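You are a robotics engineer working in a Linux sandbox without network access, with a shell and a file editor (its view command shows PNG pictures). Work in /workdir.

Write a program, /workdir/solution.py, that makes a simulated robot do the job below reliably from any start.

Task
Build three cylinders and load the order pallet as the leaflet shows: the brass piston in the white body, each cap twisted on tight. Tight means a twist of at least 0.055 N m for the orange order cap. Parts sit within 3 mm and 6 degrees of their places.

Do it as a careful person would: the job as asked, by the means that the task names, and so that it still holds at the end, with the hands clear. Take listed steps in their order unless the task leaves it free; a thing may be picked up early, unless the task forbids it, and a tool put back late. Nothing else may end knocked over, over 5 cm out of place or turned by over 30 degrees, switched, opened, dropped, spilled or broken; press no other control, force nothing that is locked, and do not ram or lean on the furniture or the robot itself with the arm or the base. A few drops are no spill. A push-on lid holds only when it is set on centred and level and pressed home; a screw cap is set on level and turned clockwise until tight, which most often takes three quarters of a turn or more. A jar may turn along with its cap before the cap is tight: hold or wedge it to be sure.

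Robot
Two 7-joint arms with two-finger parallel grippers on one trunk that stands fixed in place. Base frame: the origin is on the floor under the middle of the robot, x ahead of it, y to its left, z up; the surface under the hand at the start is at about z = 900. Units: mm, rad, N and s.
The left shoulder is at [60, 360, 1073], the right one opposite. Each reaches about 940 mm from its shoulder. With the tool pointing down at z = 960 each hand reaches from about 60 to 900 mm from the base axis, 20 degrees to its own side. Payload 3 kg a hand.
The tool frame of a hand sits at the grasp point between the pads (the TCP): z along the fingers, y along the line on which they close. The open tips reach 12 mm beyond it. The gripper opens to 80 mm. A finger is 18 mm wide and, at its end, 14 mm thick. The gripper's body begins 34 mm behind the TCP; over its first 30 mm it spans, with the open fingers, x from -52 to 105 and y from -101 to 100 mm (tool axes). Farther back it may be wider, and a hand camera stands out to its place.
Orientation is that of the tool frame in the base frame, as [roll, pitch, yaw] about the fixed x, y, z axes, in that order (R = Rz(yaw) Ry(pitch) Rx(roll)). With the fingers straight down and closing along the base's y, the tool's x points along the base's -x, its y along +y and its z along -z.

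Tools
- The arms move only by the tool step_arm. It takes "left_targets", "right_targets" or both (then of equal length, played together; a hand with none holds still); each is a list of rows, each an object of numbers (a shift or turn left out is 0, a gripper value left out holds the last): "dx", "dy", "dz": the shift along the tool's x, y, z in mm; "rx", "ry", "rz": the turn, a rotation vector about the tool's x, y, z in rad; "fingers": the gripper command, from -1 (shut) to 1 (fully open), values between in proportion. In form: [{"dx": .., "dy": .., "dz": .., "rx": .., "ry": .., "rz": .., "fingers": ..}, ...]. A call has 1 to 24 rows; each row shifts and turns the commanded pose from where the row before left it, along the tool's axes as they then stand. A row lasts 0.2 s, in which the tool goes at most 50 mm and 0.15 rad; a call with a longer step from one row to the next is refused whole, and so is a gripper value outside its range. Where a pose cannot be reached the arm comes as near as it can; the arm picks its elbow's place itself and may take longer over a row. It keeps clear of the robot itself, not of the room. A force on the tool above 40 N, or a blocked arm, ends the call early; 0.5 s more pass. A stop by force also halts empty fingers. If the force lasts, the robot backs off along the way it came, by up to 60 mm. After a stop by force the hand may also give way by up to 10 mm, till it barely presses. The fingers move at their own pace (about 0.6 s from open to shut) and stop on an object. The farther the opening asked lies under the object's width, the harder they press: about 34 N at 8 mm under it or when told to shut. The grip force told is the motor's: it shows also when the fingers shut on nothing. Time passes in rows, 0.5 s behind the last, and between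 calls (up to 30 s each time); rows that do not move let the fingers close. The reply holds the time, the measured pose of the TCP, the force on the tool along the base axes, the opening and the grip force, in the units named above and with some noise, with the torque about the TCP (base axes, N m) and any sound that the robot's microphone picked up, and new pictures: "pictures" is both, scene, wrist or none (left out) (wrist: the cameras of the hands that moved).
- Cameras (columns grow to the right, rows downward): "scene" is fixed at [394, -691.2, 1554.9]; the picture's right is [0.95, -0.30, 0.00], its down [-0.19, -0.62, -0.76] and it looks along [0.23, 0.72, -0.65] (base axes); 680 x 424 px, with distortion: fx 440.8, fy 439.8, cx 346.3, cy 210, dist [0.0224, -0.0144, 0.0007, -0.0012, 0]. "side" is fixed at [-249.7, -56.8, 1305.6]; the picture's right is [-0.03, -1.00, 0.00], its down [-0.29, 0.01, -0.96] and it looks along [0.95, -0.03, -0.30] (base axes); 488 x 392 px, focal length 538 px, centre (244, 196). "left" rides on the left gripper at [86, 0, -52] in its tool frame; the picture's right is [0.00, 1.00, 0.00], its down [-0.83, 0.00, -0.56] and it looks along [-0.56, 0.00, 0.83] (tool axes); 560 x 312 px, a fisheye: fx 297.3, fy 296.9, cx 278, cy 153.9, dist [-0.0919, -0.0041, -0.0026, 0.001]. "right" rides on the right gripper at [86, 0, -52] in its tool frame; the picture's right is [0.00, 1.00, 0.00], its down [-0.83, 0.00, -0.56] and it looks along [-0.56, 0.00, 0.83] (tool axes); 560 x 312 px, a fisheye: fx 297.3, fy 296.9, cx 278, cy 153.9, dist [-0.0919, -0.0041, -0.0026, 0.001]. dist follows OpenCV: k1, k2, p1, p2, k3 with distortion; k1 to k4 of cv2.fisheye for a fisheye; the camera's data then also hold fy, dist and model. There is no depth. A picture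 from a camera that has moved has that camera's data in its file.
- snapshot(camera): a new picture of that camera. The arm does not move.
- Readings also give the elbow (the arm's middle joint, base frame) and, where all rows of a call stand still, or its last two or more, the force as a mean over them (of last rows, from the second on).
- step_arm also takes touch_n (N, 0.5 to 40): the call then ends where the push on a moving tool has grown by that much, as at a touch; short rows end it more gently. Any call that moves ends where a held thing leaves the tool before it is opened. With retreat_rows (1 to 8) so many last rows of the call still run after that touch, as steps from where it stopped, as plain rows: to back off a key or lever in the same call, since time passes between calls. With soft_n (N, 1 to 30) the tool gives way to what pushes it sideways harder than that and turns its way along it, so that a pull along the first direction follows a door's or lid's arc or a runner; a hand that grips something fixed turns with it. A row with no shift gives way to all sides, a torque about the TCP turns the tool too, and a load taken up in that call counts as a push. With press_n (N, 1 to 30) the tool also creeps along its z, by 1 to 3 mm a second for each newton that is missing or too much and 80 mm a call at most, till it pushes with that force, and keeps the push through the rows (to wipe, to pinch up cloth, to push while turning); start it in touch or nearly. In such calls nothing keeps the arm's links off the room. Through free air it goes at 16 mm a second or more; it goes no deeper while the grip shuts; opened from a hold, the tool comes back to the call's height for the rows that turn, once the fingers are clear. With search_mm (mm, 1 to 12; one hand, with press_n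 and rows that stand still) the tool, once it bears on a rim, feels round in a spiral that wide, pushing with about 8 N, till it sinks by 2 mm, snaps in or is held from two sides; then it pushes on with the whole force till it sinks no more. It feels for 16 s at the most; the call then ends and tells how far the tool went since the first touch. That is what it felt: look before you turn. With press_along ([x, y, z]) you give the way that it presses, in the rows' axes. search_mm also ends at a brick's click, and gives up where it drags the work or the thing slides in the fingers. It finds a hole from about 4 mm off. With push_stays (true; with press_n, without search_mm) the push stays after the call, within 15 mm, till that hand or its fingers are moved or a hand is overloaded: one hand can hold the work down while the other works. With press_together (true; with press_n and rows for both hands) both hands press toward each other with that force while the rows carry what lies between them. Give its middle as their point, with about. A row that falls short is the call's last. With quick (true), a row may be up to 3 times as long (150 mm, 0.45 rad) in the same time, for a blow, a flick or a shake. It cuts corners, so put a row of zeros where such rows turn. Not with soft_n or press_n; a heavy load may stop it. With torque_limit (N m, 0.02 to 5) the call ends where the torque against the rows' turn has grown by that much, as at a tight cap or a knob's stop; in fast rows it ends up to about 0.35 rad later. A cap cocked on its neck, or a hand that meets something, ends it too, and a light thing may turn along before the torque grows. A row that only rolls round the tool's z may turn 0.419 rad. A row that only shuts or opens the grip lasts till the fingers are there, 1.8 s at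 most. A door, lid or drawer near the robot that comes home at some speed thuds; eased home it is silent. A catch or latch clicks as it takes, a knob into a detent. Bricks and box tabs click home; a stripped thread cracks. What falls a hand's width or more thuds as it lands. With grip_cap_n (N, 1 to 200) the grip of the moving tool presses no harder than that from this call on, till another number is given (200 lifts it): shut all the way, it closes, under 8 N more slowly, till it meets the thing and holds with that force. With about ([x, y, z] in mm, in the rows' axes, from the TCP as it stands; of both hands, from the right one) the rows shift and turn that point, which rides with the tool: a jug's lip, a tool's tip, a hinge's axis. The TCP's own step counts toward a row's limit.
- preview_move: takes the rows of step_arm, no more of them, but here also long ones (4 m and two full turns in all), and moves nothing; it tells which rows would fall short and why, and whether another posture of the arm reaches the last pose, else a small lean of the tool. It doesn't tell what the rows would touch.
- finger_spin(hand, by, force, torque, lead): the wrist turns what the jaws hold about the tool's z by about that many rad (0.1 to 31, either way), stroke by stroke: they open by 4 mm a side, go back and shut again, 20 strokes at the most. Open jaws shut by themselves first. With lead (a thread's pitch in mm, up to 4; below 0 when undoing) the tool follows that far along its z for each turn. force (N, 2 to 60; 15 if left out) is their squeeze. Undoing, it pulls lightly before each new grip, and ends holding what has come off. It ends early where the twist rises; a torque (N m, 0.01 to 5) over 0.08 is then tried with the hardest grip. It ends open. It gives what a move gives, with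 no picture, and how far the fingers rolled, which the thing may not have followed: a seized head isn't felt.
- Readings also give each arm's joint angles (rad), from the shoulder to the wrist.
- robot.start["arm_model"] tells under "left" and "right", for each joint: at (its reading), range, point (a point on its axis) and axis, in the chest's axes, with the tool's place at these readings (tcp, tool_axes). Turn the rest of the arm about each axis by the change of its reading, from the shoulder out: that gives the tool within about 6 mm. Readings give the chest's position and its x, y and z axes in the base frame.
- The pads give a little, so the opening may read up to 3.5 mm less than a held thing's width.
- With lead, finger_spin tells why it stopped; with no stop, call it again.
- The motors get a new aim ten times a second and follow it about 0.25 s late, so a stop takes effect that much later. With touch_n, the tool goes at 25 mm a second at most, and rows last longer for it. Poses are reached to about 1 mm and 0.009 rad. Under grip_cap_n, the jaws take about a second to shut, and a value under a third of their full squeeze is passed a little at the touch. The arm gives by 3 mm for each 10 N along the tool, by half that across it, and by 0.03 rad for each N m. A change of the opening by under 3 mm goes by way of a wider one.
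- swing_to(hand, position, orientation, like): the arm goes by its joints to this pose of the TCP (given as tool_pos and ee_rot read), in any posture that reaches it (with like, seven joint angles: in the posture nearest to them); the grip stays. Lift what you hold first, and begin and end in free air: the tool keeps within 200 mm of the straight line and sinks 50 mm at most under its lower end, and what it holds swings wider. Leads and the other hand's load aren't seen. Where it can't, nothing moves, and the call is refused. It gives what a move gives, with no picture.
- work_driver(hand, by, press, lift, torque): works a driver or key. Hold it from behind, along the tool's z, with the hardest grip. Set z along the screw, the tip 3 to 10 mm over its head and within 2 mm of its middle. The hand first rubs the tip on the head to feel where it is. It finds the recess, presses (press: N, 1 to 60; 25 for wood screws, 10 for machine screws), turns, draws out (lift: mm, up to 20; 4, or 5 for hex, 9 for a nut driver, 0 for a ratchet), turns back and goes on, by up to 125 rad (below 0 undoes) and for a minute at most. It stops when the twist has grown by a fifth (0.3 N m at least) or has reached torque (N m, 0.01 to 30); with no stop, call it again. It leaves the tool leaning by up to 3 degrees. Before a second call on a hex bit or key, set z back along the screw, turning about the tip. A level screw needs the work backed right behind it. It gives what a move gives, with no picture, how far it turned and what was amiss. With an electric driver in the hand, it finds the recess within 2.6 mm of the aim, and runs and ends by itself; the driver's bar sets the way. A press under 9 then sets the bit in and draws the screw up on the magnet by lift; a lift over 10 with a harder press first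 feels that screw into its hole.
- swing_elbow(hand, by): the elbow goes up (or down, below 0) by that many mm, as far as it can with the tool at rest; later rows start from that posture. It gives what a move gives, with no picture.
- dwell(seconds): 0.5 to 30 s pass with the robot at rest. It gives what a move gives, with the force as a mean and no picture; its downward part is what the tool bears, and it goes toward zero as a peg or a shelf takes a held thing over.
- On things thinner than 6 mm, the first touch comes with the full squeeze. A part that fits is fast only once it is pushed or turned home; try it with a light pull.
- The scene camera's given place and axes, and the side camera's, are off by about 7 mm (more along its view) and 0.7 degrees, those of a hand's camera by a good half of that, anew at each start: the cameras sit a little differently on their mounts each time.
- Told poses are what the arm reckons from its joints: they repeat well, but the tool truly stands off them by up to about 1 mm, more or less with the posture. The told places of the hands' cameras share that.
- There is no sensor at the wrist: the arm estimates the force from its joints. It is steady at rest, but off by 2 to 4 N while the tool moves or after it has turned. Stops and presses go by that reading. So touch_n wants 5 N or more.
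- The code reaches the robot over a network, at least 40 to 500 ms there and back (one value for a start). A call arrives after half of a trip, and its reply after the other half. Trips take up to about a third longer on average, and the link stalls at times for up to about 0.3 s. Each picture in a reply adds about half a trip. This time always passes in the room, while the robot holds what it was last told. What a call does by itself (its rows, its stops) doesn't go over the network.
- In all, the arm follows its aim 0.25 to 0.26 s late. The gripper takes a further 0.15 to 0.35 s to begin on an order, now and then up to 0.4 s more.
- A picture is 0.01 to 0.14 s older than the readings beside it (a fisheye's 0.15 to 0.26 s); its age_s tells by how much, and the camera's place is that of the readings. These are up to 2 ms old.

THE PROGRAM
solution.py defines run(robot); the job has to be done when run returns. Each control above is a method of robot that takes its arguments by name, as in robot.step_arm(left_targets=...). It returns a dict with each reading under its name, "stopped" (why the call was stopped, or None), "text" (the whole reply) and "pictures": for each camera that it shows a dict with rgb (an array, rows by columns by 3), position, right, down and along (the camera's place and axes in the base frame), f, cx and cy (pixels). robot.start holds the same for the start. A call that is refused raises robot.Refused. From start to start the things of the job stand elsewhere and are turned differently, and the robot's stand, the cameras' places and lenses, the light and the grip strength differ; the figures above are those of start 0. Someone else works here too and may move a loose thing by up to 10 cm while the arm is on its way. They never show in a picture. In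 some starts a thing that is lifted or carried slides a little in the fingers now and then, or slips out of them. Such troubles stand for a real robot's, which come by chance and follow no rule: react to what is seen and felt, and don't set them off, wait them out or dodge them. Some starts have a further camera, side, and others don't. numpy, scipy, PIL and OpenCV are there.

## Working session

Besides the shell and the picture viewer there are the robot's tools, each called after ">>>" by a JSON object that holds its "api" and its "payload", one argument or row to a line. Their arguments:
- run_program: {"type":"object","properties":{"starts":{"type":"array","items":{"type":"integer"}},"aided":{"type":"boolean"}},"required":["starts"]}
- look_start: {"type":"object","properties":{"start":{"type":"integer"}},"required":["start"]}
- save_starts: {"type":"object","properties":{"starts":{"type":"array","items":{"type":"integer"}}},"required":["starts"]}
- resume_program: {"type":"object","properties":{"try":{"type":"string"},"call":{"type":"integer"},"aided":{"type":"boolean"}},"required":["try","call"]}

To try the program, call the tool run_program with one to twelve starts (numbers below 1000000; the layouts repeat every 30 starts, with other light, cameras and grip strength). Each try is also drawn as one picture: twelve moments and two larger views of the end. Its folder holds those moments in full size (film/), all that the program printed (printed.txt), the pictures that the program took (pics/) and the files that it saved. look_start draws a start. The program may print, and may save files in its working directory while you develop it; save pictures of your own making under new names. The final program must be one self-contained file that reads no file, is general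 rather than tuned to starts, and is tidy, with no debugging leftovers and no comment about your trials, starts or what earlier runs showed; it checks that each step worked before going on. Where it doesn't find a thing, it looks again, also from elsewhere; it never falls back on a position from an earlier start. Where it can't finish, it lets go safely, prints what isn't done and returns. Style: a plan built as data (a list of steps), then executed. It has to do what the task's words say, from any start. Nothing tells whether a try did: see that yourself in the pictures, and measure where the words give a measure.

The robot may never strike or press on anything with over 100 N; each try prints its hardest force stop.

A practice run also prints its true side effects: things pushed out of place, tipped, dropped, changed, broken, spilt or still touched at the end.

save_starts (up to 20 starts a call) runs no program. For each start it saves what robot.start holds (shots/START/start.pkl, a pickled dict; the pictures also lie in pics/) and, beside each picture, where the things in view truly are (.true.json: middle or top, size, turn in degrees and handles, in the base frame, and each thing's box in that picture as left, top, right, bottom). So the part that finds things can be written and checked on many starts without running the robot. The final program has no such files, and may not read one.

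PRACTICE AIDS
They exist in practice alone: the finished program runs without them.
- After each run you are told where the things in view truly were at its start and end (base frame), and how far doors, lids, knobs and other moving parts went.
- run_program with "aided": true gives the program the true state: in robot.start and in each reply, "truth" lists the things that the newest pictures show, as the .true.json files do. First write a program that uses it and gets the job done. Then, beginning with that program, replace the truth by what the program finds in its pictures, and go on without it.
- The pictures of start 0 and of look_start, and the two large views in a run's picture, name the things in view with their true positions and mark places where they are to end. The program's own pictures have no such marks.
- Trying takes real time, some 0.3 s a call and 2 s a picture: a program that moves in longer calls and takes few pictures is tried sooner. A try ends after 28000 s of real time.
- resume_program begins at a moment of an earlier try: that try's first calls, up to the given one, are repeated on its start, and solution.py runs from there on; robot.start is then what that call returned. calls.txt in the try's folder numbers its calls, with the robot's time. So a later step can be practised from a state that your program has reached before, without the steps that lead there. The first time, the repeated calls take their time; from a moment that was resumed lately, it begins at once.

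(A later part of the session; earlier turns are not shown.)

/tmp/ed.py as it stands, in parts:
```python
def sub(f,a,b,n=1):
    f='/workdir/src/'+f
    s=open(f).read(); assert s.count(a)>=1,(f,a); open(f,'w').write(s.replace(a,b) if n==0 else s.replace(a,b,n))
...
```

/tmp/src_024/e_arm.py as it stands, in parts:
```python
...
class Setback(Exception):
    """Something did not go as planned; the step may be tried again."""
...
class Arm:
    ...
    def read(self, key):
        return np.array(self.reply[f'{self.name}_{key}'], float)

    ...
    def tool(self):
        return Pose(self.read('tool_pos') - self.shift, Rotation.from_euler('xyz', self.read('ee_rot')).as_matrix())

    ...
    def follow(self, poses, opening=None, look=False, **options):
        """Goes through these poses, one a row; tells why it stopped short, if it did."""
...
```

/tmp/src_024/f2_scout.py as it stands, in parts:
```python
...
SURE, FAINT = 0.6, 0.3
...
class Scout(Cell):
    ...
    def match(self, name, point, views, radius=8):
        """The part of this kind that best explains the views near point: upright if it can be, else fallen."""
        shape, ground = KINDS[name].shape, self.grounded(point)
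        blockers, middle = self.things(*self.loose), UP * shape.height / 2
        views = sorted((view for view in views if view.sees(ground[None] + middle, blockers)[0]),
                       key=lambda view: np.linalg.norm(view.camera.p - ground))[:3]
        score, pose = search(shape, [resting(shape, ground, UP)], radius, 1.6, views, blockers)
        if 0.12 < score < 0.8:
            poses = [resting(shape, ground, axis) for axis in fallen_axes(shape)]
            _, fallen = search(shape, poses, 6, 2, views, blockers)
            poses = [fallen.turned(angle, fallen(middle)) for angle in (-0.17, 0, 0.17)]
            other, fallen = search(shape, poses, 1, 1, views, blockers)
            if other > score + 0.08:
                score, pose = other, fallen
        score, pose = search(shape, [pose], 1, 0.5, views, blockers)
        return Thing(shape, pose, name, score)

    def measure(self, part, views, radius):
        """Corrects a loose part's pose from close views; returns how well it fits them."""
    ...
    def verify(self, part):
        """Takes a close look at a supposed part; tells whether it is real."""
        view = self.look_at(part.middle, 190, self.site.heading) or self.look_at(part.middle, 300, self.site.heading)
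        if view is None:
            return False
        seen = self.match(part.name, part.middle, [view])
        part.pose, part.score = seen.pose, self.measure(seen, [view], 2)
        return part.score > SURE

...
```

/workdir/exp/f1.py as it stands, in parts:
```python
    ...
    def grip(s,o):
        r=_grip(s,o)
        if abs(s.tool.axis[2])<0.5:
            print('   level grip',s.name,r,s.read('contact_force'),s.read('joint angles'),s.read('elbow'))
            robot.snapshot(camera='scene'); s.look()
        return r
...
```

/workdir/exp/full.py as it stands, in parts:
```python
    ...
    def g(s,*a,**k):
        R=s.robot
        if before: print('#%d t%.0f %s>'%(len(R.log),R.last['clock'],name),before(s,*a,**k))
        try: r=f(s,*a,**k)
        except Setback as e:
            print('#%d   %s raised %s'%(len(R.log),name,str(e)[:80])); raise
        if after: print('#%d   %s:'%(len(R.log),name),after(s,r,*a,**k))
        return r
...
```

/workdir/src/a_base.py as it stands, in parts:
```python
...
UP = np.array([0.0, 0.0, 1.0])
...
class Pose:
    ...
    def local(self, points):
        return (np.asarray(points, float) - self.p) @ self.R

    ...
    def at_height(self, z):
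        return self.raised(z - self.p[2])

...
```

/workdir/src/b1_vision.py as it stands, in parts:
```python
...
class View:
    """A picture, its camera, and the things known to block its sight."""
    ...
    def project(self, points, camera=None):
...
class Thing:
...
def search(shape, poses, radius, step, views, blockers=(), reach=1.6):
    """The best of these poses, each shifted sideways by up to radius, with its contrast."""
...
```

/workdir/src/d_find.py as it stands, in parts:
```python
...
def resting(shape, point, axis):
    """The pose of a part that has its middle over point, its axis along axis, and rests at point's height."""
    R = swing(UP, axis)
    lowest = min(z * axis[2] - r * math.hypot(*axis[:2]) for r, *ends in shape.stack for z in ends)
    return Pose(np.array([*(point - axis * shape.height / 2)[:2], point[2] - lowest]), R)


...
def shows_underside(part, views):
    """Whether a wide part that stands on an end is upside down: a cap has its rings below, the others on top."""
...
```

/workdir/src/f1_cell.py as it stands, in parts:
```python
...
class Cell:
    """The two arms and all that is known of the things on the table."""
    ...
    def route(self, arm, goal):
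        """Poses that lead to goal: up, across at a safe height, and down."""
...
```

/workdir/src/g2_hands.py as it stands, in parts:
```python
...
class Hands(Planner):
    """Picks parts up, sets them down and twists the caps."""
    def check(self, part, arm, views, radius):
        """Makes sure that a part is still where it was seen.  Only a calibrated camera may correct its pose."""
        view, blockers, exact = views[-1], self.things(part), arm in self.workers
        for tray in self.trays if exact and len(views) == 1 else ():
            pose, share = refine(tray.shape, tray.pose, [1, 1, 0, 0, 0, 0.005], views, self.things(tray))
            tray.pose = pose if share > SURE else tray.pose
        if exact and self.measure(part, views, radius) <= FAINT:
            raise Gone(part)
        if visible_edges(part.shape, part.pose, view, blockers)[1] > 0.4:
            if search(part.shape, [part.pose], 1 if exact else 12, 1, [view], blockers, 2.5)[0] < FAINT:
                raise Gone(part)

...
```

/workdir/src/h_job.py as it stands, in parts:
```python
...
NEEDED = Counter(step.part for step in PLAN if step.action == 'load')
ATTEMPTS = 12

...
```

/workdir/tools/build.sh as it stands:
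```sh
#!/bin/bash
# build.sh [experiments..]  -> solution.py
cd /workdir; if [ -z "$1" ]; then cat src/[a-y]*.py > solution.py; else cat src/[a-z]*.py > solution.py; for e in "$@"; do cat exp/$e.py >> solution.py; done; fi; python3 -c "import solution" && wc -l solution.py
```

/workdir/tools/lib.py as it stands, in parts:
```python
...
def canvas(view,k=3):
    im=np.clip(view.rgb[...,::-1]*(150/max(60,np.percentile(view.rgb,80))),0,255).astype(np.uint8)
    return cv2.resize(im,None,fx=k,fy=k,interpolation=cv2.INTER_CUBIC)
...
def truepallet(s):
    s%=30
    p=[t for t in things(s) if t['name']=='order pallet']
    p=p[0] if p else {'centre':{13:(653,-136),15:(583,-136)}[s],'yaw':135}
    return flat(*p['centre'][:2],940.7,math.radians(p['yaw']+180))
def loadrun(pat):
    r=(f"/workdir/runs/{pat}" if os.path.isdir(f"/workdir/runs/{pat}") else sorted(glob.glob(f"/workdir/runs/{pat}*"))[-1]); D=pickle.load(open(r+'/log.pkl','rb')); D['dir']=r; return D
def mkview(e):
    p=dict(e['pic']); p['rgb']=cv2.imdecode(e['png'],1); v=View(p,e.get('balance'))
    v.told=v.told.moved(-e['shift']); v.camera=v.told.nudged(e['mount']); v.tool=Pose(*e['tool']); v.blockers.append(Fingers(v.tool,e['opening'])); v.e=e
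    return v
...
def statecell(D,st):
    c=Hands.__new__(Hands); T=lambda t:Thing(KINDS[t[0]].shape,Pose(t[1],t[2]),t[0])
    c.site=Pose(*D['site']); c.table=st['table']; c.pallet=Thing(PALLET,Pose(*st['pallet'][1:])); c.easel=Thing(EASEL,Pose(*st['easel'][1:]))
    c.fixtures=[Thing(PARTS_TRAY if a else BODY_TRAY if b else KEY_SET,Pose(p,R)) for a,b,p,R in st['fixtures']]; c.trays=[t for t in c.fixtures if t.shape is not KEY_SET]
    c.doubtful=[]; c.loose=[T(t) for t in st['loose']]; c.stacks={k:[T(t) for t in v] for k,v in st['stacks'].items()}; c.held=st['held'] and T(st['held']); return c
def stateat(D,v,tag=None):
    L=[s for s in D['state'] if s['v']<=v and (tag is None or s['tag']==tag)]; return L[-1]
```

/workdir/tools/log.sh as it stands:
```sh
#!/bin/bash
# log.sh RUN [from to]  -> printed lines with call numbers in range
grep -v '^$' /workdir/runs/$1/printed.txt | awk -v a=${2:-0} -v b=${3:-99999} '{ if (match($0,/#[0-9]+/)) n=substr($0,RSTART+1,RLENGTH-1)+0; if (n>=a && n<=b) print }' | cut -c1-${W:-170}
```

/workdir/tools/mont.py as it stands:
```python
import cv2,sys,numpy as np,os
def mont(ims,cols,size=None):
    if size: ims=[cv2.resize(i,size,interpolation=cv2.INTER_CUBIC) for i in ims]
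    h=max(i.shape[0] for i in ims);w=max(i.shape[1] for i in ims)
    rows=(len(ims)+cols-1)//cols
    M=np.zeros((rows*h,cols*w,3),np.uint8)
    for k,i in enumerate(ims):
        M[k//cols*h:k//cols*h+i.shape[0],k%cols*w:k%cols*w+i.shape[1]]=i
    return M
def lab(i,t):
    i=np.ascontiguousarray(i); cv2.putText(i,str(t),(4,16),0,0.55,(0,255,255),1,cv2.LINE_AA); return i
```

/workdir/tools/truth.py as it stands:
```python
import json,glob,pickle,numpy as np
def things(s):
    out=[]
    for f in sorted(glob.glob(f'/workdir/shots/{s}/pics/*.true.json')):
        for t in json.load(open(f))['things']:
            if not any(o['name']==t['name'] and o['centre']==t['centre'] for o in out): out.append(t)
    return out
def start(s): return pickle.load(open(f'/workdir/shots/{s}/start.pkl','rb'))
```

View /tmp/a.png

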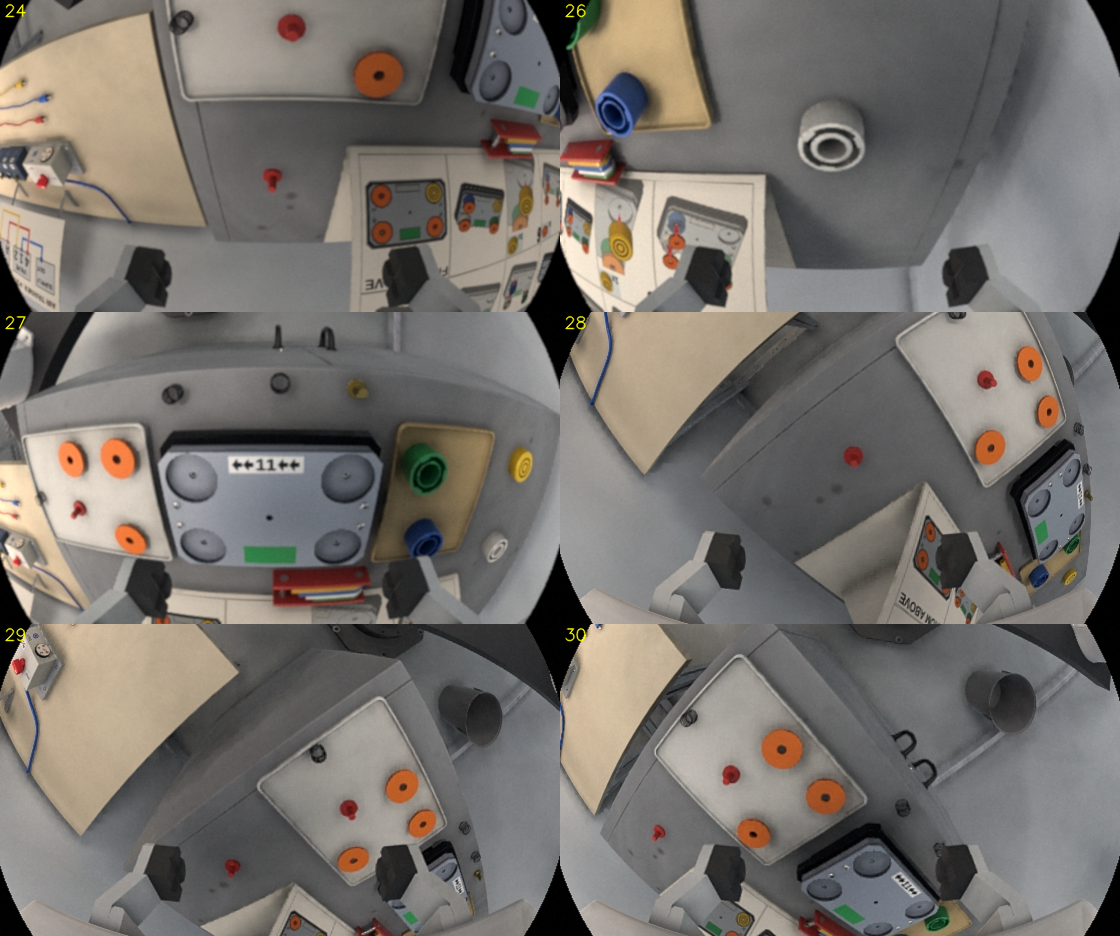

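```bash
cd /workdir && cat > /tmp/e.py <<'E'
exec(open('/workdir/tools/ed.py').read())
sub('f2_scout.py','''        if 0.12 < score < 0.8:
''','''        if score > 0.12 and shows_underside(Thing(shape, pose, name), views):
            score, pose = search(shape, [resting(shape, ground, -UP)], radius, 1.6, views, blockers)
        if 0.12 < score < 0.8:
''')
sub('f2_scout.py','''        seen = self.match(part.name, part.middle, [view])
''','''        seen = self.match(part.name, part.middle, [view], 5 + part.shape.radius)
''')
sub('g2_hands.py','''        if exact and self.measure(part, views, radius) <= FAINT:
''','''        if exact and (self.measure(part, views, radius) <= FAINT or shows_underside(part, views) != part.inverted):
''')
sub('h_job.py','ATTEMPTS = 12','ATTEMPTS = 16')
E
python3 /tmp/e.py; cat > /tmp/t.py <<'E'
exec(open('/workdir/tools/lib.py').read())
D=loadrun('024_start6'); st=stateat(D,26); c=statecell(D,st)
V=mkview(D['views'][26])
for r in (8,25):
    t=time.time(); p=c.match('white body',np.array([847.,35,910]),[V],r); print(p.score,p.pose.p,p.pose.lean,time.time()-t)
D=loadrun('025_start13')
for v,n,p in ((11,'blue body',[497,-373,904]),(17,'data carrier',[595,-276,904]),(5,'cap',[542,-251,904])):
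    c=statecell(D,stateat(D,v)); V=mkview(D['views'][v]); p=c.match(n,np.array(p,float),[V],12); print(n,p.score,p.pose.p,p.pose.lean,c.measure(p,[V],2))
D=loadrun('024_start13')
for v in (163,178,183,188,193):
    st=stateat(D,v); c=statecell(D,st); V=mkview(D['views'][v]); p=c.match('cap',st['part'][1],[V],25); print(v,p.score,p.pose.p,p.pose.lean,c.measure(p,[V],2))
E
python3 /tmp/t.py
cat > exp/drop.py <<'E'
# stress test: the fingers open during the first carry of some parts
import random
RNG=random.Random()
DROPS={}
_pick=Hands.pick
def pick(s,g):
    ok=_pick(s,g)
    key=(g.part.name,len(s.loaded))
    if ok and key not in DROPS:
        DROPS[key]=RNG.random()<CHANCE.get(g.part.name.split()[-1],0)
        s.sabotage=DROPS[key]
    return ok
Hands.pick=pick
_bring=Cell.bring
def bring(s,arm,goal,opening=None,look=False):
    if getattr(s,'sabotage',False) and s.held:
        s.sabotage=False
        R=s.route(arm,goal); k=RNG.randint(2,len(R))
        arm.follow(R[:k]); at=s.site.local(arm.tool.p)
        arm.follow(R[k:k+4] or [arm.aim],opening=arm.opening+5); arm.grip(0)
        print('#%d DROP %s at %s'%(len(s.robot.log),s.held.name,at))
        raise Setback('dropped on purpose')
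    _bring(s,arm,goal,opening,look)
Cell.bring=bring
_run=run
def run(robot):
    RNG.seed(int(1000*robot.start['pictures']['left']['position'][0])+SEED); _run(robot)
E
cat > exp/par.py <<'E'
SEED=1
CHANCE={'body':0.25,'piston':0.4,'spring':0.6,'cap':0.8,'carrier':0.5}
E
tools/build.sh full drop par
```

```text
0.23828276120699368 [844.9  40.3 922.4] 3.141592653589793 0.03925323486328125
0.9100909449837424 [832.6  51.  900.4] 0.0 0.041994571685791016
blue body 0.8605146835099405 [ 496.5 -373.   929.3] 3.141592653589793 0.8507462686567164
data carrier 0.7293186187744141 [ 593.4 -275.5  922.3] 3.141592653589793 0.7903225806451613
cap 0.9559961714834537 [ 540.4 -251.   912.6] 3.141592653589793 0.963988058907645
163 0.9582815350226637 [ 490.86 -314.08  912.6 ] 3.141592653589793 0.964017040324661
178 0.9594671141426518 [ 550.07 -260.66  912.6 ] 3.141592653589793 0.9640275487359965
183 0.9580047175569354 [ 557.48 -238.84  912.6 ] 3.141592653589793 0.964027260834316
188 0.9549814620107975 [ 556.99 -238.62  912.6 ] 3.141592653589793 0.9640207830465065
193 0.9546867946408829 [ 555.33 -237.34  912.6 ] 3.141592653589793 0.9433962264150944
2185 solution.py
```

>>> {"api": "run_program", "payload": {
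  "starts": [24,25,28,29,2,16],
  "aided": true
}}

```text
start 24: the program ran to its end; ended at 1701 s after 667 calls; force stops 30, the hardest at 51 N; side effects: po cap0 on the floor; picture: runs/026_start24/film.png
truly, at the start (base frame, mm): green order body middle [753.0, 124.0, 912.0], turned -49.0 degrees; red order piston middle [608.0, -387.0, 910.0], turned -129.0 degrees; black order spring middle [562.0, -345.0, 907.0], turned -72.0 degrees; white order body middle [809.0, 90.0, 911.0], turned -49.0 degrees; brass order piston middle [499.0, -197.0, 914.0], turned 8.0 degrees; black order spring middle [596.0, 9.0, 907.0], turned 7.0 degrees; blue order body middle [869.0, 136.0, 912.0], turned 148.0 degrees; red order piston middle [496.0, -373.0, 910.0], turned 52.0 degrees; black order spring middle [346.0, -239.0, 907.0], turned 175.0 degrees; data carrier middle [733.0, 64.0, 913.0], turned -136.0 degrees; orange order cap middle [463.0, -135.0, 906.0], turned -143.0 degrees; orange order cap middle [478.0, -256.0, 908.0], turned -131.0 degrees; orange order cap middle [400.0, -267.0, 908.0], turned 45.0 degrees; order pallet middle [618.0, -101.0, 920.0], turned 135.0 degrees; hex key set middle [739.0, -145.0, 914.0], turned -135.0 degrees; order parts tray middle [479.0, -253.0, 904.0], turned -135.0 degrees
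truly, at the end (base frame, mm): green order body middle [682.0, -83.0, 947.0], turned 11.0 degrees; red order piston middle [554.0, -118.0, 948.0], turned -39.0 degrees; black order spring middle [683.0, -83.0, 949.0], turned -70.0 degrees; white order body middle [601.0, -164.0, 946.0], turned 10.0 degrees; brass order piston middle [601.0, -164.0, 948.0], turned -45.0 degrees; blue order body middle [554.0, -119.0, 947.0], turned -130.0 degrees; red order piston middle [682.0, -83.0, 948.0], turned 53.0 degrees; black order spring middle [601.0, -165.0, 949.0], turned 175.0 degrees; data carrier middle [635.0, -36.0, 944.0], turned -136.0 degrees; orange order cap middle [384.0, -130.0, 4.0], turned 157.0 degrees; orange order cap middle [554.0, -119.0, 960.0], turned 125.0 degrees; orange order cap middle [400.0, -267.0, 908.0], turned 45.0 degrees; order parts tray middle [479.0, -253.0, 904.0], turned -135.0 degrees

start 25: the program ran to its end; ended at 6032 s after 2028 calls; force stops 0; side effects: po body2 on the floor; picture: runs/026_start25/film.png
truly, at the start (base frame, mm): green order body middle [721.0, 147.0, 912.0], turned 148.0 degrees; red order piston middle [729.0, -120.0, 910.0], turned -48.0 degrees; black order spring middle [608.0, 22.0, 907.0], turned -5.0 degrees; white order body middle [782.0, 59.0, 915.0], turned 4.0 degrees; brass order piston middle [562.0, -234.0, 914.0], turned 100.0 degrees; black order spring middle [606.0, -213.0, 911.0], turned 42.0 degrees; blue order body middle [887.0, 146.0, 912.0], turned -147.0 degrees; red order piston middle [700.0, -162.0, 910.0], turned -54.0 degrees; black order spring middle [659.0, -323.0, 907.0], turned -64.0 degrees; data carrier middle [955.0, 189.0, 909.0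], turned 116.0 degrees; orange order cap middle [542.0, -113.0, 908.0], turned 65.0 degrees; orange order cap middle [586.0, -309.0, 904.0], turned 108.0 degrees; orange order cap middle [467.0, -209.0, 908.0], turned 143.0 degrees; order leaflet middle [877.0, -180.0, 1033.0], turned -135.0 degrees; order parts tray middle [550.0, -183.0, 904.0], turned -135.0 degrees; order pallet middle [689.0, -30.0, 920.0], turned 135.0 degrees
truly, at the end (base frame, mm): green order body middle [752.0, -9.0, 947.0], turned -69.0 degrees; red order piston middle [729.0, -120.0, 910.0], turned -48.0 degrees; black order spring middle [674.0, -93.0, 949.0], turned -72.0 degrees; white order body middle [674.0, -93.0, 946.0], turned 173.0 degrees; brass order piston middle [673.0, -92.0, 948.0], turned 35.0 degrees; black order spring middle [752.0, -9.0, 949.0], turned 46.0 degrees; blue order body middle [556.0, 226.0, 20.0], turned -135.0 degrees; red order piston middle [752.0, -9.0, 948.0], turned -72.0 degrees; black order spring middle [659.0, -323.0, 907.0], turned -64.0 degrees; data carrier middle [1001.0, 106.0, 909.0], turned 116.0 degrees; orange order cap middle [674.0, -93.0, 957.0], turned -35.0 degrees; orange order cap middle [677.0, -67.0, 957.0], turned 132.0 degrees; orange order cap middle [467.0, -209.0, 908.0], turned 143.0 degrees; order parts tray middle [550.0, -183.0, 904.0], turned -135.0 degrees

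start 28: the program ran to its end; ended at 1499 s after 482 calls; force stops 0; side effects: none; picture: runs/026_start28/film.png
truly, at the start (base frame, mm): green order body middle [692.0, 16.0, 916.0], turned -135.0 degrees; red order piston middle [516.0, -259.0, 914.0], turned 122.0 degrees; black order spring middle [600.0, -263.0, 907.0], turned 72.0 degrees; white order body middle [799.0, 132.0, 911.0], turned -167.0 degrees; brass order piston middle [506.0, -79.0, 910.0], turned 4.0 degrees; black order spring middle [378.0, -225.0, 907.0], turned -149.0 degrees; blue order body middle [892.0, 84.0, 912.0], turned 81.0 degrees; red order piston middle [499.0, -299.0, 914.0], turned -35.0 degrees; black order spring middle [501.0, -385.0, 907.0], turned 59.0 degrees; data carrier middle [780.0, 5.0, 913.0], turned 134.0 degrees; orange order cap middle [494.0, -174.0, 908.0], turned 45.0 degrees; orange order cap middle [447.0, -221.0, 908.0], turned 45.0 degrees; orange order cap middle [567.0, -447.0, 904.0], turned 173.0 degrees; order leaflet middle [807.0, -241.0, 1033.0], turned -135.0 degrees; order pallet middle [618.0, -101.0, 920.0], turned 135.0 degrees; order parts tray middle [479.0, -253.0, 904.0], turned -135.0 degrees
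truly, at the end (base frame, mm): green order body middle [688.0, -83.0, 947.0], turned -156.0 degrees; red order piston middle [558.0, -114.0, 948.0], turned 55.0 degrees; white order body middle [604.0, -162.0, 946.0], turned -169.0 degrees; brass order piston middle [557.0, -61.0, 906.0], turned -43.0 degrees; black order spring middle [378.0, -225.0, 907.0], turned -149.0 degrees; blue order body middle [558.0, -114.0, 947.0], turned -148.0 degrees; red order piston middle [688.0, -83.0, 948.0], turned -103.0 degrees; black order spring middle [560.0, -114.0, 949.0], turned -8.0 degrees; data carrier middle [643.0, -35.0, 944.0], turned -48.0 degrees; orange order cap middle [494.0, -174.0, 908.0], turned 45.0 degrees; orange order cap middle [688.0, -83.0, 960.0], turned -55.0 degrees; orange order cap middle [558.0, -114.0, 960.0], turned 112.0 degrees; order parts tray middle [479.0, -253.0, 904.0], turned -135.0 degrees

start 29: the program ran to its end; ended at 2353 s after 821 calls; force stops 31, the hardest at 49 N; side effects: none; picture: runs/026_start29/film.png
truly, at the start (base frame, mm): green order body middle [674.0, 38.0, 916.0], turned -41.0 degrees; red order piston middle [506.0, -163.0, 914.0], turned 158.0 degrees; black order spring middle [501.0, -15.0, 907.0], turned -4.0 degrees; white order body middle [773.0, 142.0, 911.0], turned 126.0 degrees; brass order piston middle [565.0, -404.0, 910.0], turned 95.0 degrees; black order spring middle [579.0, -211.0, 907.0], turned -45.0 degrees; blue order body middle [723.0, 80.0, 916.0], turned -136.0 degrees; red order piston middle [499.0, -364.0, 910.0], turned 128.0 degrees; black order spring middle [367.0, -234.0, 911.0], turned -95.0 degrees; data carrier middle [837.0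, 97.0, 909.0], turned -104.0 degrees; orange order cap middle [458.0, -139.0, 908.0], turned 45.0 degrees; orange order cap middle [411.0, -185.0, 908.0], turned 45.0 degrees; orange order cap middle [333.0, -193.0, 906.0], turned -55.0 degrees; order leaflet middle [770.0, -215.0, 1033.0], turned -135.0 degrees; order parts tray middle [444.0, -218.0, 904.0], turned -135.0 degrees; order pallet middle [583.0, -65.0, 920.0], turned 135.0 degrees
truly, at the end (base frame, mm): green order body middle [646.0, -48.0, 947.0], turned 2.0 degrees; red order piston middle [518.0, -81.0, 948.0], turned -142.0 degrees; black order spring middle [518.0, -82.0, 949.0], turned 174.0 degrees; white order body middle [566.0, -129.0, 946.0], turned 126.0 degrees; brass order piston middle [565.0, -129.0, 948.0], turned 106.0 degrees; black order spring middle [565.0, -129.0, 949.0], turned -60.0 degrees; blue order body middle [518.0, -82.0, 947.0], turned -166.0 degrees; red order piston middle [647.0, -48.0, 948.0], turned 108.0 degrees; black order spring middle [441.0, -320.0, 912.0], turned 57.0 degrees; data carrier middle [601.0, -1.0, 944.0], turned -45.0 degrees; orange order cap middle [461.0, -139.0, 908.0], turned 45.0 degrees; orange order cap middle [415.0, -185.0, 908.0], turned 45.0 degrees; orange order cap middle [531.0, -100.0, 958.0], turned -56.0 degrees; order parts tray middle [450.0, -218.0, 904.0], turned -135.0 degrees

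start 2: the program ran to its end; ended at 1527 s after 617 calls; force stops 0; side effects: none; picture: runs/026_start2/film.png
truly, at the start (base frame, mm): green order body middle [476.0, 767.0, 912.0], turned 123.0 degrees; red order piston middle [477.0, 232.0, 910.0], turned 152.0 degrees; black order spring middle [263.0, 383.0, 907.0], turned 97.0 degrees; white order body middle [326.0, 760.0, 911.0], turned -103.0 degrees; brass order piston middle [435.0, 187.0, 914.0], turned -102.0 degrees; black order spring middle [473.0, 301.0, 907.0], turned 166.0 degrees; blue order body middle [401.0, 640.0, 916.0], turned 164.0 degrees; red order piston middle [265.0, 466.0, 910.0], turned 158.0 degrees; black order spring middle [262.0, 317.0, 907.0], turned 153.0 degrees; data carrier middle [328.0, 665.0, 913.0], turned -90.0 degrees; orange order cap middle [322.0, 326.0, 908.0], turned 90.0 degrees; orange order cap middle [347.0, 263.0, 908.0], turned 4.0 degrees; orange order cap middle [537.0, 215.0, 904.0], turned 125.0 degrees; order pallet middle [358.0, 466.0, 920.0], turned -180.0 degrees; hex key set middle [475.0, 520.0, 914.0], turned -90.0 degrees; order body tray middle [368.0, 634.0, 904.0], turned -90.0 degrees
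truly, at the end (base frame, mm): green order body middle [392.0, 525.0, 947.0], turned 136.0 degrees; red order piston middle [408.0, 357.0, 913.0], turned 172.0 degrees; black order spring middle [397.0, 306.0, 911.0], turned 99.0 degrees; white order body middle [391.0, 411.0, 946.0], turned -168.0 degrees; brass order piston middle [392.0, 410.0, 948.0], turned -168.0 degrees; black order spring middle [325.0, 411.0, 949.0], turned 91.0 degrees; blue order body middle [325.0, 411.0, 947.0], turned 97.0 degrees; red order piston middle [325.0, 411.0, 948.0], turned 90.0 degrees; data carrier middle [325.0, 525.0, 944.0], turned -112.0 degrees; orange order cap middle [396.0, 281.0, 913.0], turned 127.0 degrees; orange order cap middle [325.0, 411.0, 960.0], turned -98.0 degrees; orange order cap middle [391.0, 411.0, 957.0], turned 159.0 degrees; order pallet middle [359.0, 467.0, 920.0], turned 180.0 degrees; order leaflet middle [591.0, 500.0, 1033.0], turned -90.0 degrees; hex key set middle [475.0, 520.0, 914.0], turned -90.0 degrees; order parts tray middle [368.0, 260.0, 904.0], turned -90.0 degrees

start 16: the program ran to its end; ended at 3419 s after 1208 calls; force stops 1, the hardest at 40 N; side effects: none; picture: runs/026_start16/film.png
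truly, at the start (base frame, mm): green order body middle [464.0, 673.0, 912.0], turned 94.0 degrees; red order piston middle [473.0, 94.0, 914.0], turned -102.0 degrees; black order spring middle [500.0, 305.0, 907.0], turned 39.0 degrees; white order body middle [426.0, 503.0, 915.0], turned 101.0 degrees; brass order piston middle [438.0, 241.0, 914.0], turned -21.0 degrees; black order spring middle [369.0, 174.0, 911.0], turned -75.0 degrees; blue order body middle [350.0, 635.0, 912.0], turned 2.0 degrees; red order piston middle [315.0, 273.0, 910.0], turned 21.0 degrees; black order spring middle [520.0, 240.0, 908.0], turned -91.0 degrees; data carrier middle [378.0, 565.0, 913.0], turned -90.0 degrees; orange order cap middle [372.0, 226.0, 908.0], turned 90.0 degrees; orange order cap middle [551.0, 130.0, 904.0], turned 173.0 degrees; orange order cap middle [372.0, 94.0, 908.0], turned 90.0 degrees; order parts tray middle [418.0, 160.0, 904.0], turned -90.0 degrees; order body tray middle [418.0, 534.0, 904.0], turned -90.0 degrees; order pallet middle [408.0, 366.0, 920.0], turned -180.0 degrees
truly, at the end (base frame, mm): green order body middle [442.0, 425.0, 947.0], turned -10.0 degrees; red order piston middle [375.0, 309.0, 948.0], turned 167.0 degrees; black order spring middle [442.0, 425.0, 949.0], turned 42.0 degrees; white order body middle [441.0, 310.0, 946.0], turned -35.0 degrees; brass order piston middle [441.0, 310.0, 948.0], turned -32.0 degrees; black order spring middle [441.0, 310.0, 949.0], turned -135.0 degrees; blue order body middle [375.0, 310.0, 947.0], turned -91.0 degrees; red order piston middle [442.0, 425.0, 948.0], turned 17.0 degrees; black order spring middle [375.0, 309.0, 949.0], turned 11.0 degrees; data carrier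 middle [375.0, 424.0, 944.0], turned -90.0 degrees; orange order cap middle [441.0, 310.0, 957.0], turned 49.0 degrees; orange order cap middle [375.0, 310.0, 960.0], turned 169.0 degrees; orange order cap middle [477.0, -159.0, 744.0], turned -31.0 degrees; order pallet middle [408.0, 367.0, 920.0], turned 180.0 degrees; hex key set middle [525.0, 420.0, 914.0], turned -90.0 degrees; order leaflet middle [648.0, 391.0, 1033.0], turned -89.0 degrees
```

```bash
cd /workdir; cat > tools/ev.py <<'E'
import sys,glob,re
# compact event list of a run
for run in sorted(glob.glob('/workdir/runs/%s*'%sys.argv[1])):
    print('==',run.split('/')[-1]); last=None; n=0; call=''
    for l in open(run+'/printed.txt').read().split('\n'):
        m=re.match(r'\s*#(\d+)',l)
        if m: call=m.group(1)
        o=None
        if 'DROP' in l: o='DROP '+l.split('DROP')[1]
        elif l.startswith('setback'): o='  ! '+re.sub(r'stopped in row \d+ ','',l[9:])[:95] if 'on purpose' not in l else None
        elif l.startswith(('BUG','not done','done','END')): o=l[:200]
        elif 'put_down:' in l or 'hand_over:' in l: o='  '+l.split(None,1)[1][:70]
        if o:
            if o==last: n+=1; continue
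            if n: print('      x%d'%(n+1))
            print(call,o); last=o; n=0
E
python3 tools/ev.py 026_start2 | head -150
```

```text
== 026_start2
28 DROP  spring at [  42.85 -158.41   77.1 ]
39 DROP  cap at [  40.93 -178.12   44.3 ]
50 DROP  blue body at [  9.29  34.26 104.4 ]
75   ! load the white body (white pocket): the white body is not where it was seen
118 DROP  red piston at [  69.25 -133.81  105.3 ]
185   ! load the red piston (green pocket): no red piston is in sight and in reach
      x16
376 DROP  spring at [ 27.99 -42.07 104.4 ]
395   put_down: [('spring', 1.0, 40, -256)]
418 DROP  spring at [-33.34 -60.31 105.  ]
449 DROP  cap at [ -1.71 -42.09 105.  ]
503 DROP  cap at [   7.8  -171.75  166.2 ]
512   ! load the cap (white pocket): the cap is not where it was seen
      x2
589 DROP  data carrier at [-11.69  79.97 105.2 ]
614 not done: load the red piston (green pocket); load the spring (green pocket); load the cap (green pocket); tighten the cap (green pocket); inspect the cap (green pocket)
614 END t 1527.4 617
== 026_start24
90 DROP  red piston at [ 106.46 -279.22  105.  ]
155 DROP  spring at [-31.98  20.56 105.2 ]
189 DROP  spring at [  0.52   0.46 104.9 ]
221 DROP  spring at [ 0.12  0.57 93.4 ]
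252 DROP  cap at [  3.07 -41.73 105.7 ]
307 DROP  cap at [ -70.1  -104.13  105.8 ]
336   ! load the cap (white pocket): (left hand): the force on the tool passed its limit at 51 N (the r
347   ! load the cap (white pocket): (left hand): the force on the tool passed its limit at 49 N (the r
357   ! load the cap (white pocket): (left hand): the force on the tool passed its limit at 40 N (the r
      x2
376   ! load the cap (white pocket): (left hand): the force on the tool passed its limit at 44 N (the r
386   ! load the cap (white pocket): (left hand): the force on the tool passed its limit at 40 N (the r
396   ! load the cap (white pocket): (left hand): the force on the tool passed its limit at 50 N (the r
404   ! load the cap (white pocket): (left hand): the force on the tool passed its limit at 40 N (the r
      x2
423   ! load the cap (white pocket): (left hand): the force on the tool passed its limit at 42 N (the r
431   ! load the cap (white pocket): (left hand): the force on the tool passed its limit at 40 N (the r
      x4
463   ! load the cap (white pocket): (left hand): the force on the tool passed its limit at 49 N (the r
473   ! load the cap (green pocket): (left hand): the force on the tool passed its limit at 48 N (the r
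483   ! load the cap (green pocket): (left hand): the force on the tool passed its limit at 40 N (the r
      x2
502   ! load the cap (green pocket): (left hand): the force on the tool passed its limit at 45 N (the r
513   ! load the cap (green pocket): (left hand): the force on the tool passed its limit at 41 N (the r
521   ! load the cap (green pocket): (left hand): the force on the tool passed its limit at 40 N (the r
      x10
627   ! load the cap (green pocket): the arm did not get there
639 DROP  data carrier at [-13.11  79.92 104.4 ]
663 not done: load the cap (white pocket); tighten the cap (white pocket); load the cap (green pocket); tighten the cap (green pocket); inspect the cap (white pocket); inspect the cap (green pocket)
663 END t 1701.0 667
== 026_start25
44 DROP  blue body at [-116.04   90.95  104.3 ]
96   ! load the blue body (blue pocket): no blue body is in sight and in reach
      x9
554   ! load the blue body (blue pocket): the arm did not get there
609   ! load the blue body (blue pocket): no blue body is in sight and in reach
      x5
831 DROP  white body at [  3.06 118.96 105.2 ]
864 DROP  green body at [-71.76 108.86 104.8 ]
906   put_down: [('green body', 0.77, 3, -216, 'L89')]
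918   put_down: [('green body', 0.96, -15, 176, 'L180')]
933   hand_over: right w39.4 held [ 0.18  1.4  31.88] ax [ 0.23 -5.72] sh0.0
940   put_down: [('green body', 0.89, -1, -214)]
1008 DROP  spring at [ -1.48  -1.31 105.5 ]
1041 DROP  cap at [  77.66 -169.41  105.3 ]
1099 DROP  cap at [  48.11 -102.84  105.5 ]
1137   ! tighten the cap (green pocket): the arm did not get there
1146   ! tighten the cap (green pocket): there is no cap on the body
      x15
1650   ! load the data carrier (carrier pocket): the data carrier is not where it was seen
1697   ! load the data carrier (carrier pocket): no data carrier is in sight and in reach
      x15
2024 not done: load the blue body (blue pocket); load the red piston (blue pocket); load the spring (blue pocket); load the cap (blue pocket); tighten the cap (blue pocket); tighten the cap (green pocket);
2024 END t 6032.2 2028
== 026_start28
46   put_down: [('blue body', 0.85, 0, -255)]
114 DROP  brass piston at [-93.13 -63.75 104.7 ]
135   ! load the brass piston (white pocket): no brass piston is in sight and in reach
      x15
267   ! load the red piston (green pocket): the red piston is not where it was seen
295 DROP  spring at [  74.65 -177.88  105.3 ]
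329 DROP  spring at [-1.    1.42 92.3 ]
452 DROP  data carrier at [ 22.71 105.4  104.3 ]
479 not done: load the brass piston (white pocket); load the spring (white pocket); load the cap (white pocket); tighten the cap (white pocket); inspect the cap (white pocket)
479 END t 1498.3 482
== 026_start29
19   ! calibrate the cameras: the arm did not get there
53 DROP  blue body at [ -1.53  40.76 104.9 ]
114 DROP  red piston at [  0.19  -0.54 104.5 ]
146 DROP  brass piston at [  45.94 -256.47  179.7 ]
161   ! load the brass piston (white pocket): (left hand): the held thing left the tool; the commanded 
170   ! load the brass piston (white pocket): the brass piston is not where it was seen
      x2
192   ! load the brass piston (white pocket): (right hand): the held thing left the tool; the commanded
268 DROP  spring at [ -14.32 -111.76  105.9 ]
322   ! load the spring (green pocket): no spring is in sight and in reach
      x16
468 DROP  cap at [ -37.43 -116.6   105.  ]
494   ! load the cap (blue pocket): (left hand): the force on the tool passed its limit at 43 N (the re
508   ! load the cap (blue pocket): (left hand): the force on the tool passed its limit at 40 N (the re
      x7
571   ! load the cap (blue pocket): (left hand): the force on the tool passed its limit at 43 N (the re
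581   ! load the cap (blue pocket): (left hand): the force on the tool passed its limit at 40 N (the re
      x5
627   ! load the cap (blue pocket): (left hand): the force on the tool passed its limit at 46 N (the re
637   ! load the cap (white pocket): (left hand): the force on the tool passed its limit at 42 N (the r
647   ! load the cap (white pocket): (left hand): the force on the tool passed its limit at 40 N (the r
      x3
677   ! load the cap (white pocket): (left hand): the force on the tool passed its limit at 46 N (the r
688   ! load the cap (white pocket): (left hand): the force on the tool passed its limit at 49 N (the r
699   ! load the cap (white pocket): (left hand): the force on the tool passed its limit at 40 N (the r
      x10
817 not done: load the spring (green pocket); load the cap (blue pocket); tighten the cap (blue pocket); load the cap (white pocket); tighten the cap (white pocket); load the cap (green pocket); tighten t
817 END t 2352.6 821
```

```bash
cd /workdir && python3 tools/ev.py 026_start16 | cut -c1-130 | head -50; W=190 tools/log.sh 026_start24 326 360 | grep -v -E "measure_mouth|evidence|feel_down|raised|stopped:"; W=190 tools/log.sh 026_start29 468 510 | grep -v -E "measure_mouth|evidence|feel_down|raised|stopped:"
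```

```text
== 026_start16
28 DROP  spring at [  96.1  -141.04  104.8 ]
39 DROP  blue body at [-33.96 153.12 104.6 ]
84   ! load the blue body (blue pocket): the blue body has turned in the fingers
88   put_down: [('blue body', 0.85, 18, -215)]
135 DROP  green body at [ 48.   267.28 104.6 ]
153   put_down: [('green body', 0.93, 17, -234)]
176 DROP  red piston at [  27.71 -117.51  105.1 ]
252 DROP  spring at [ 91.33 -62.84  76.6 ]
333 DROP  cap at [   7.88 -179.9   104.9 ]
387 DROP  cap at [ -20.31 -156.48  105.2 ]
440   ! load the cap (green pocket): the cap is not where it was seen
454 DROP  cap at [   1.88 -164.69  153.1 ]
509   ! load the cap (green pocket): no cap is in sight and in reach
      x14
1205 not done: load the cap (green pocket); tighten the cap (green pocket); inspect the cap (green pocket)
1205 END t 3419.0 1208
setback, load the cap (white pocket): stopped in row 8 (left hand): the force on the tool passed its limit at 51 N (the readings are from after the stop); the commanded pose is now the measu
setback, load the cap (white pocket): stopped in row 10 (left hand): the force on the tool passed its limit at 49 N (the readings are from after the stop); the commanded pose is now the meas
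setback, load the cap (white pocket): stopped in row 9 (left hand): the force on the tool passed its limit at 40 N (the readings are from after the stop); the commanded pose is now the measu
#468 DROP cap at [ -37.43 -116.6   105.  ]
setback, load the cap (blue pocket): dropped on purpose
#484   measure: v273 -0.01 [ 502.93 -127.19  941.7 ] lean 0  T 
#484   verify: False [('cap', -0.01, -12, -99)]
setback, load the cap (blue pocket): stopped in row 11 (left hand): the force on the tool passed its limit at 43 N (the readings are from after the stop); the commanded pose is now the measu
setback, load the cap (blue pocket): stopped in row 10 (left hand): the force on the tool passed its limit at 40 N (the readings are from after the stop); the commanded pose is now the measu
```

```bash
cd /workdir && cat > /tmp/t.py <<'E'
exec(open('/workdir/tools/lib.py').read())
for run,a,b in (('026_start24',330,348),('026_start29',490,496)):
    D=loadrun(run); site=Pose(*D['site'])
    for i,(n,k,r) in enumerate(D['log'][a-1:b],a):
        if 'clock' not in r: continue
        h='left' if 'left_targets' in k or k.get('hand')=='left' else 'right'
        print(i,n[:5],h[0],len(k.get(h+'_targets',[])),r[h+'_tool_pos'],site.local(r[h+'_tool_pos']).round(),np.round(r[h+'_ee_rot'],1),r[h+'_joint angles'],r[h+'_elbow'],(r['stopped'] or '')[:18])
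    print(D['log'][b-1][2]['right_tool_pos'],D['log'][b-1][2]['right_elbow'])
D=loadrun('026_start24'); print(D['log'][335][2]['text'][-700:])
E
python3 /tmp/t.py
```

```text
330 step_ r 12 [398.3, -399.5, 1224.0] [  56. -368.  324.] [ 3.1 -0.  -3.1] [1.478, -1.354, -0.714, 2.208, -0.806, 2.056, 0.841] [86.0, -659.0, 1202.0] 
331 swing r 0 [400.3, -400.0, 1222.8] [  58. -367.  322.] [-3.1 -0.  -3.1] [-0.098, -0.677, -0.012, 2.309, -0.009, 1.51, -0.11] [-73.0, -348.1, 1371.0] 
332 step_ r 15 [612.5, 22.7, 1099.1] [-90.  83. 199.] [ 3.1 -0.1 -3. ] [0.281, 0.508, 0.417, 1.307, -0.122, 1.489, 0.567] [262.0, -266.9, 1312.0] 
333 step_ r 6 [690.0, -12.6, 1070.6] [-10. 112. 170.] [ 3.1  0.2 -3. ] [0.237, 0.457, 0.347, 1.515, -0.269, 1.023, 0.536] [257.1, -283.0, 1321.9] 
334 step_ r 13 [401.8, -399.2, 1224.3] [  58. -365.  324.] [-3.1 -0.  -3.1] [-0.103, -0.672, -0.009, 2.302, -0.003, 1.513, -0.112] [-72.1, -347.1, 1372.1] 
335 step_ l 16 [831.7, 120.5, 1069.4] [ -3. 307. 169.] [3.1 0.2 2.7] [0.644, 0.944, -0.747, 0.848, 0.639, 1.318, -0.305] [327.1, 230.1, 1209.2] 
336 step_ l 9 [813.0, 231.0, 1067.6] [-94. 372. 167.] [3.1 0.2 2. ] [0.541, 0.745, -0.654, 1.148, 0.623, 1.285, -1.265] [311.0, 267.8, 1261.1] stopped in row 8 (
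337 step_ l 1 [813.0, 230.7, 1067.6] [-94. 372. 167.] [3.1 0.2 2. ] [0.536, 0.749, -0.651, 1.14, 0.625, 1.293, -1.267] [312.0, 268.9, 1260.0] 
338 step_ l 1 [813.0, 230.7, 1067.6] [-94. 372. 167.] [3.1 0.2 2. ] [0.536, 0.749, -0.651, 1.14, 0.625, 1.293, -1.267] [312.0, 268.9, 1260.0] 
339 step_ l 13 [587.2, -68.7, 1143.2] [-43.   0. 243.] [-3.1 -0.2  2.4] [1.117, 0.654, -0.726, 1.052, 0.391, 1.723, -0.284] [215.1, 167.0, 1285.7] 
340 step_ l 4 [584.5, -69.0, 1139.6] [-45.  -2. 239.] [ 3.1 -0.2  2.4] [1.145, 0.639, -0.737, 1.093, 0.368, 1.691, -0.278] [208.8, 165.9, 1289.9] 
341 step_ r 7 [309.3, -640.8, 1222.3] [ 163. -602.  322.] [ 3.1 -0.  -3.1] [-0.251, -0.646, -0.429, 2.227, -0.251, 1.52, -0.592] [-75.1, -361.0, 1369.7] 
342 step_ l 7 [599.3, -162.6, 1049.7] [ 32. -58. 149.] [ 3.1 -0.   2.4] [1.138, 0.812, -0.642, 1.044, 0.45, 1.417, -0.194] [220.0, 132.2, 1242.9] 
343 step_ l 10 [598.0, -165.5, 1049.4] [ 33. -61. 149.] [ 3.1  0.  -3. ] [1.201, 0.859, -0.777, 1.03, 0.56, 1.445, 0.672] [214.1, 122.0, 1235.0] 
344 step_ l 16 [601.6, -162.0, 1049.6] [ 33. -56. 149.] [-3.1  0.   1.5] [1.079, 0.792, -0.543, 1.035, 0.384, 1.408, -1.075] [227.1, 138.1, 1245.0] 
345 step_ l 15 [758.7, 285.2, 1089.1] [-171.  372.  189.] [3.1 0.  2.4] [0.688, 0.635, -0.833, 1.319, 0.466, 1.381, -0.913] [278.0, 260.0, 1293.9] 
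346 step_ l 10 [737.4, 221.8, 1088.9] [-141.  312.  188.] [ 3.1 -0.  -3. ] [0.887, 0.656, -0.974, 1.37, 0.536, 1.395, 0.04] [257.9, 224.9, 1295.0] 
347 step_ l 13 [766.7, 279.7, 1087.8] [-161.  374.  187.] [3.1 0.  2.3] [0.661, 0.651, -0.801, 1.286, 0.459, 1.372, -0.97] [283.1, 261.0, 1290.2] stopped in row 10 
348 step_ l 1 [766.1, 279.0, 1087.6] [-161.  373.  187.] [3.1 0.  2.3] [0.653, 0.654, -0.794, 1.274, 0.461, 1.389, -0.981] [285.0, 262.1, 1288.9] 
[309.6, -640.3, 1222.6] [-74.9, -360.2, 1370.0]
490 step_ r 9 [577.5, 55.7, 1098.7] [-89.  83. 198.] [-3.1 -0.1 -3. ] [0.445, 0.456, 0.274, 1.361, -0.037, 1.464, 0.595] [239.9, -248.9, 1322.1] 
491 step_ r 6 [690.7, 25.0, 1089.0] [ 12. 141. 188.] [ 3.1 -0.  -3. ] [0.417, 0.667, 0.209, 1.063, -0.126, 1.422, 0.49] [290.0, -238.9, 1271.0] 
492 step_ r 13 [401.1, -399.9, 1223.2] [ 108. -364.  322.] [-3.1  0.  -3.1] [0.04, -0.681, -0.11, 2.306, -0.072, 1.511, -0.044] [-75.3, -375.0, 1370.1] 
493 step_ l 16 [792.6, 100.2, 1069.1] [ 31. 266. 168.] [-3.1  0.2 -3. ] [2.852, -1.147, -1.712, 1.066, -1.286, 1.529, 0.881] [363.9, 365.9, 1193.0] 
494 step_ l 13 [781.0, 262.7, 1069.7] [-92. 373. 169.] [3.1 0.2 2.1] [2.395, -1.257, -1.492, 1.339, -1.216, 1.524, -0.449] [335.0, 502.9, 1177.1] stopped in row 11 
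495 step_ l 1 [780.8, 262.8, 1069.8] [-92. 373. 169.] [3.1 0.2 2.1] [2.395, -1.257, -1.492, 1.337, -1.215, 1.527, -0.45] [334.9, 502.2, 1176.9] 
496 step_ l 1 [780.8, 262.8, 1069.8] [-92. 373. 169.] [3.1 0.2 2.1] [2.395, -1.257, -1.492, 1.337, -1.215, 1.527, -0.45] [334.9, 502.2, 1176.9] 
[401.5, -400.2, 1223.9] [-74.2, -375.0, 1370.1]
-399.4, 1224.1]
right_ee_rot: [-3.142, 0.0, -3.138]
right_contact_force: [2.6, 3.6, -1.8]
right_mean force: [1.99, 4.05, -2.11]
right_ft_torque: [-0.38, 0.29, -0.02]
right_gripper_width: 80.1
right_grip_force: 0.1
right_joint angles: [-0.103, -0.672, -0.009, 2.302, -0.005, 1.511, -0.112]
right_elbow: [-70.9, -346.8, 1372.2]
left joints allow a turn about the tool's z of: [2.443, -3.491]
chest position: [-0.2, 0.1, 1073.1]
chest axes: [[1.0, 0.0, 0.0002], [0.0, 1.0, 0.0002], [-0.0002, -0.0002, 1.0]]
stops so far: 1, the hardest at 51 N
stopped in row 8 (left hand): the force on the tool passed its limit at 51 N (the readings are from after the stop); the commanded pose is now the measured one
```

```bash
cd /workdir && cat > /tmp/t.py <<'E'
exec(open('/workdir/tools/lib.py').read())
ims=[]
for s in (24,29):
    S=start(s); P=truepallet(s).at_height(900)
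    for c in ('scene','side'):
        if c not in S['pictures']: continue
        V=View(S['pictures'][c]); im=canvas(V,1)
        for u in (-118,0,150,300):
            for v in (-450,-300,0,300,450):
                q=V.project(P([u,v,0])); cv2.circle(im,tuple(map(int,q)),2,(0,0,255) if v!=450 else (255,0,255),-1)
        ims.append(lab(im,'%d %s'%(s,c)))
D=loadrun('026_start24')
for e in D['views']:
    if e['call'] in (335,346): ims.append(lab(canvas(mkview(e),1),e['call']))
cv2.imwrite('/tmp/a.png',mont(ims,2))
E
python3 /tmp/t.py
```

```text
(no output)
```

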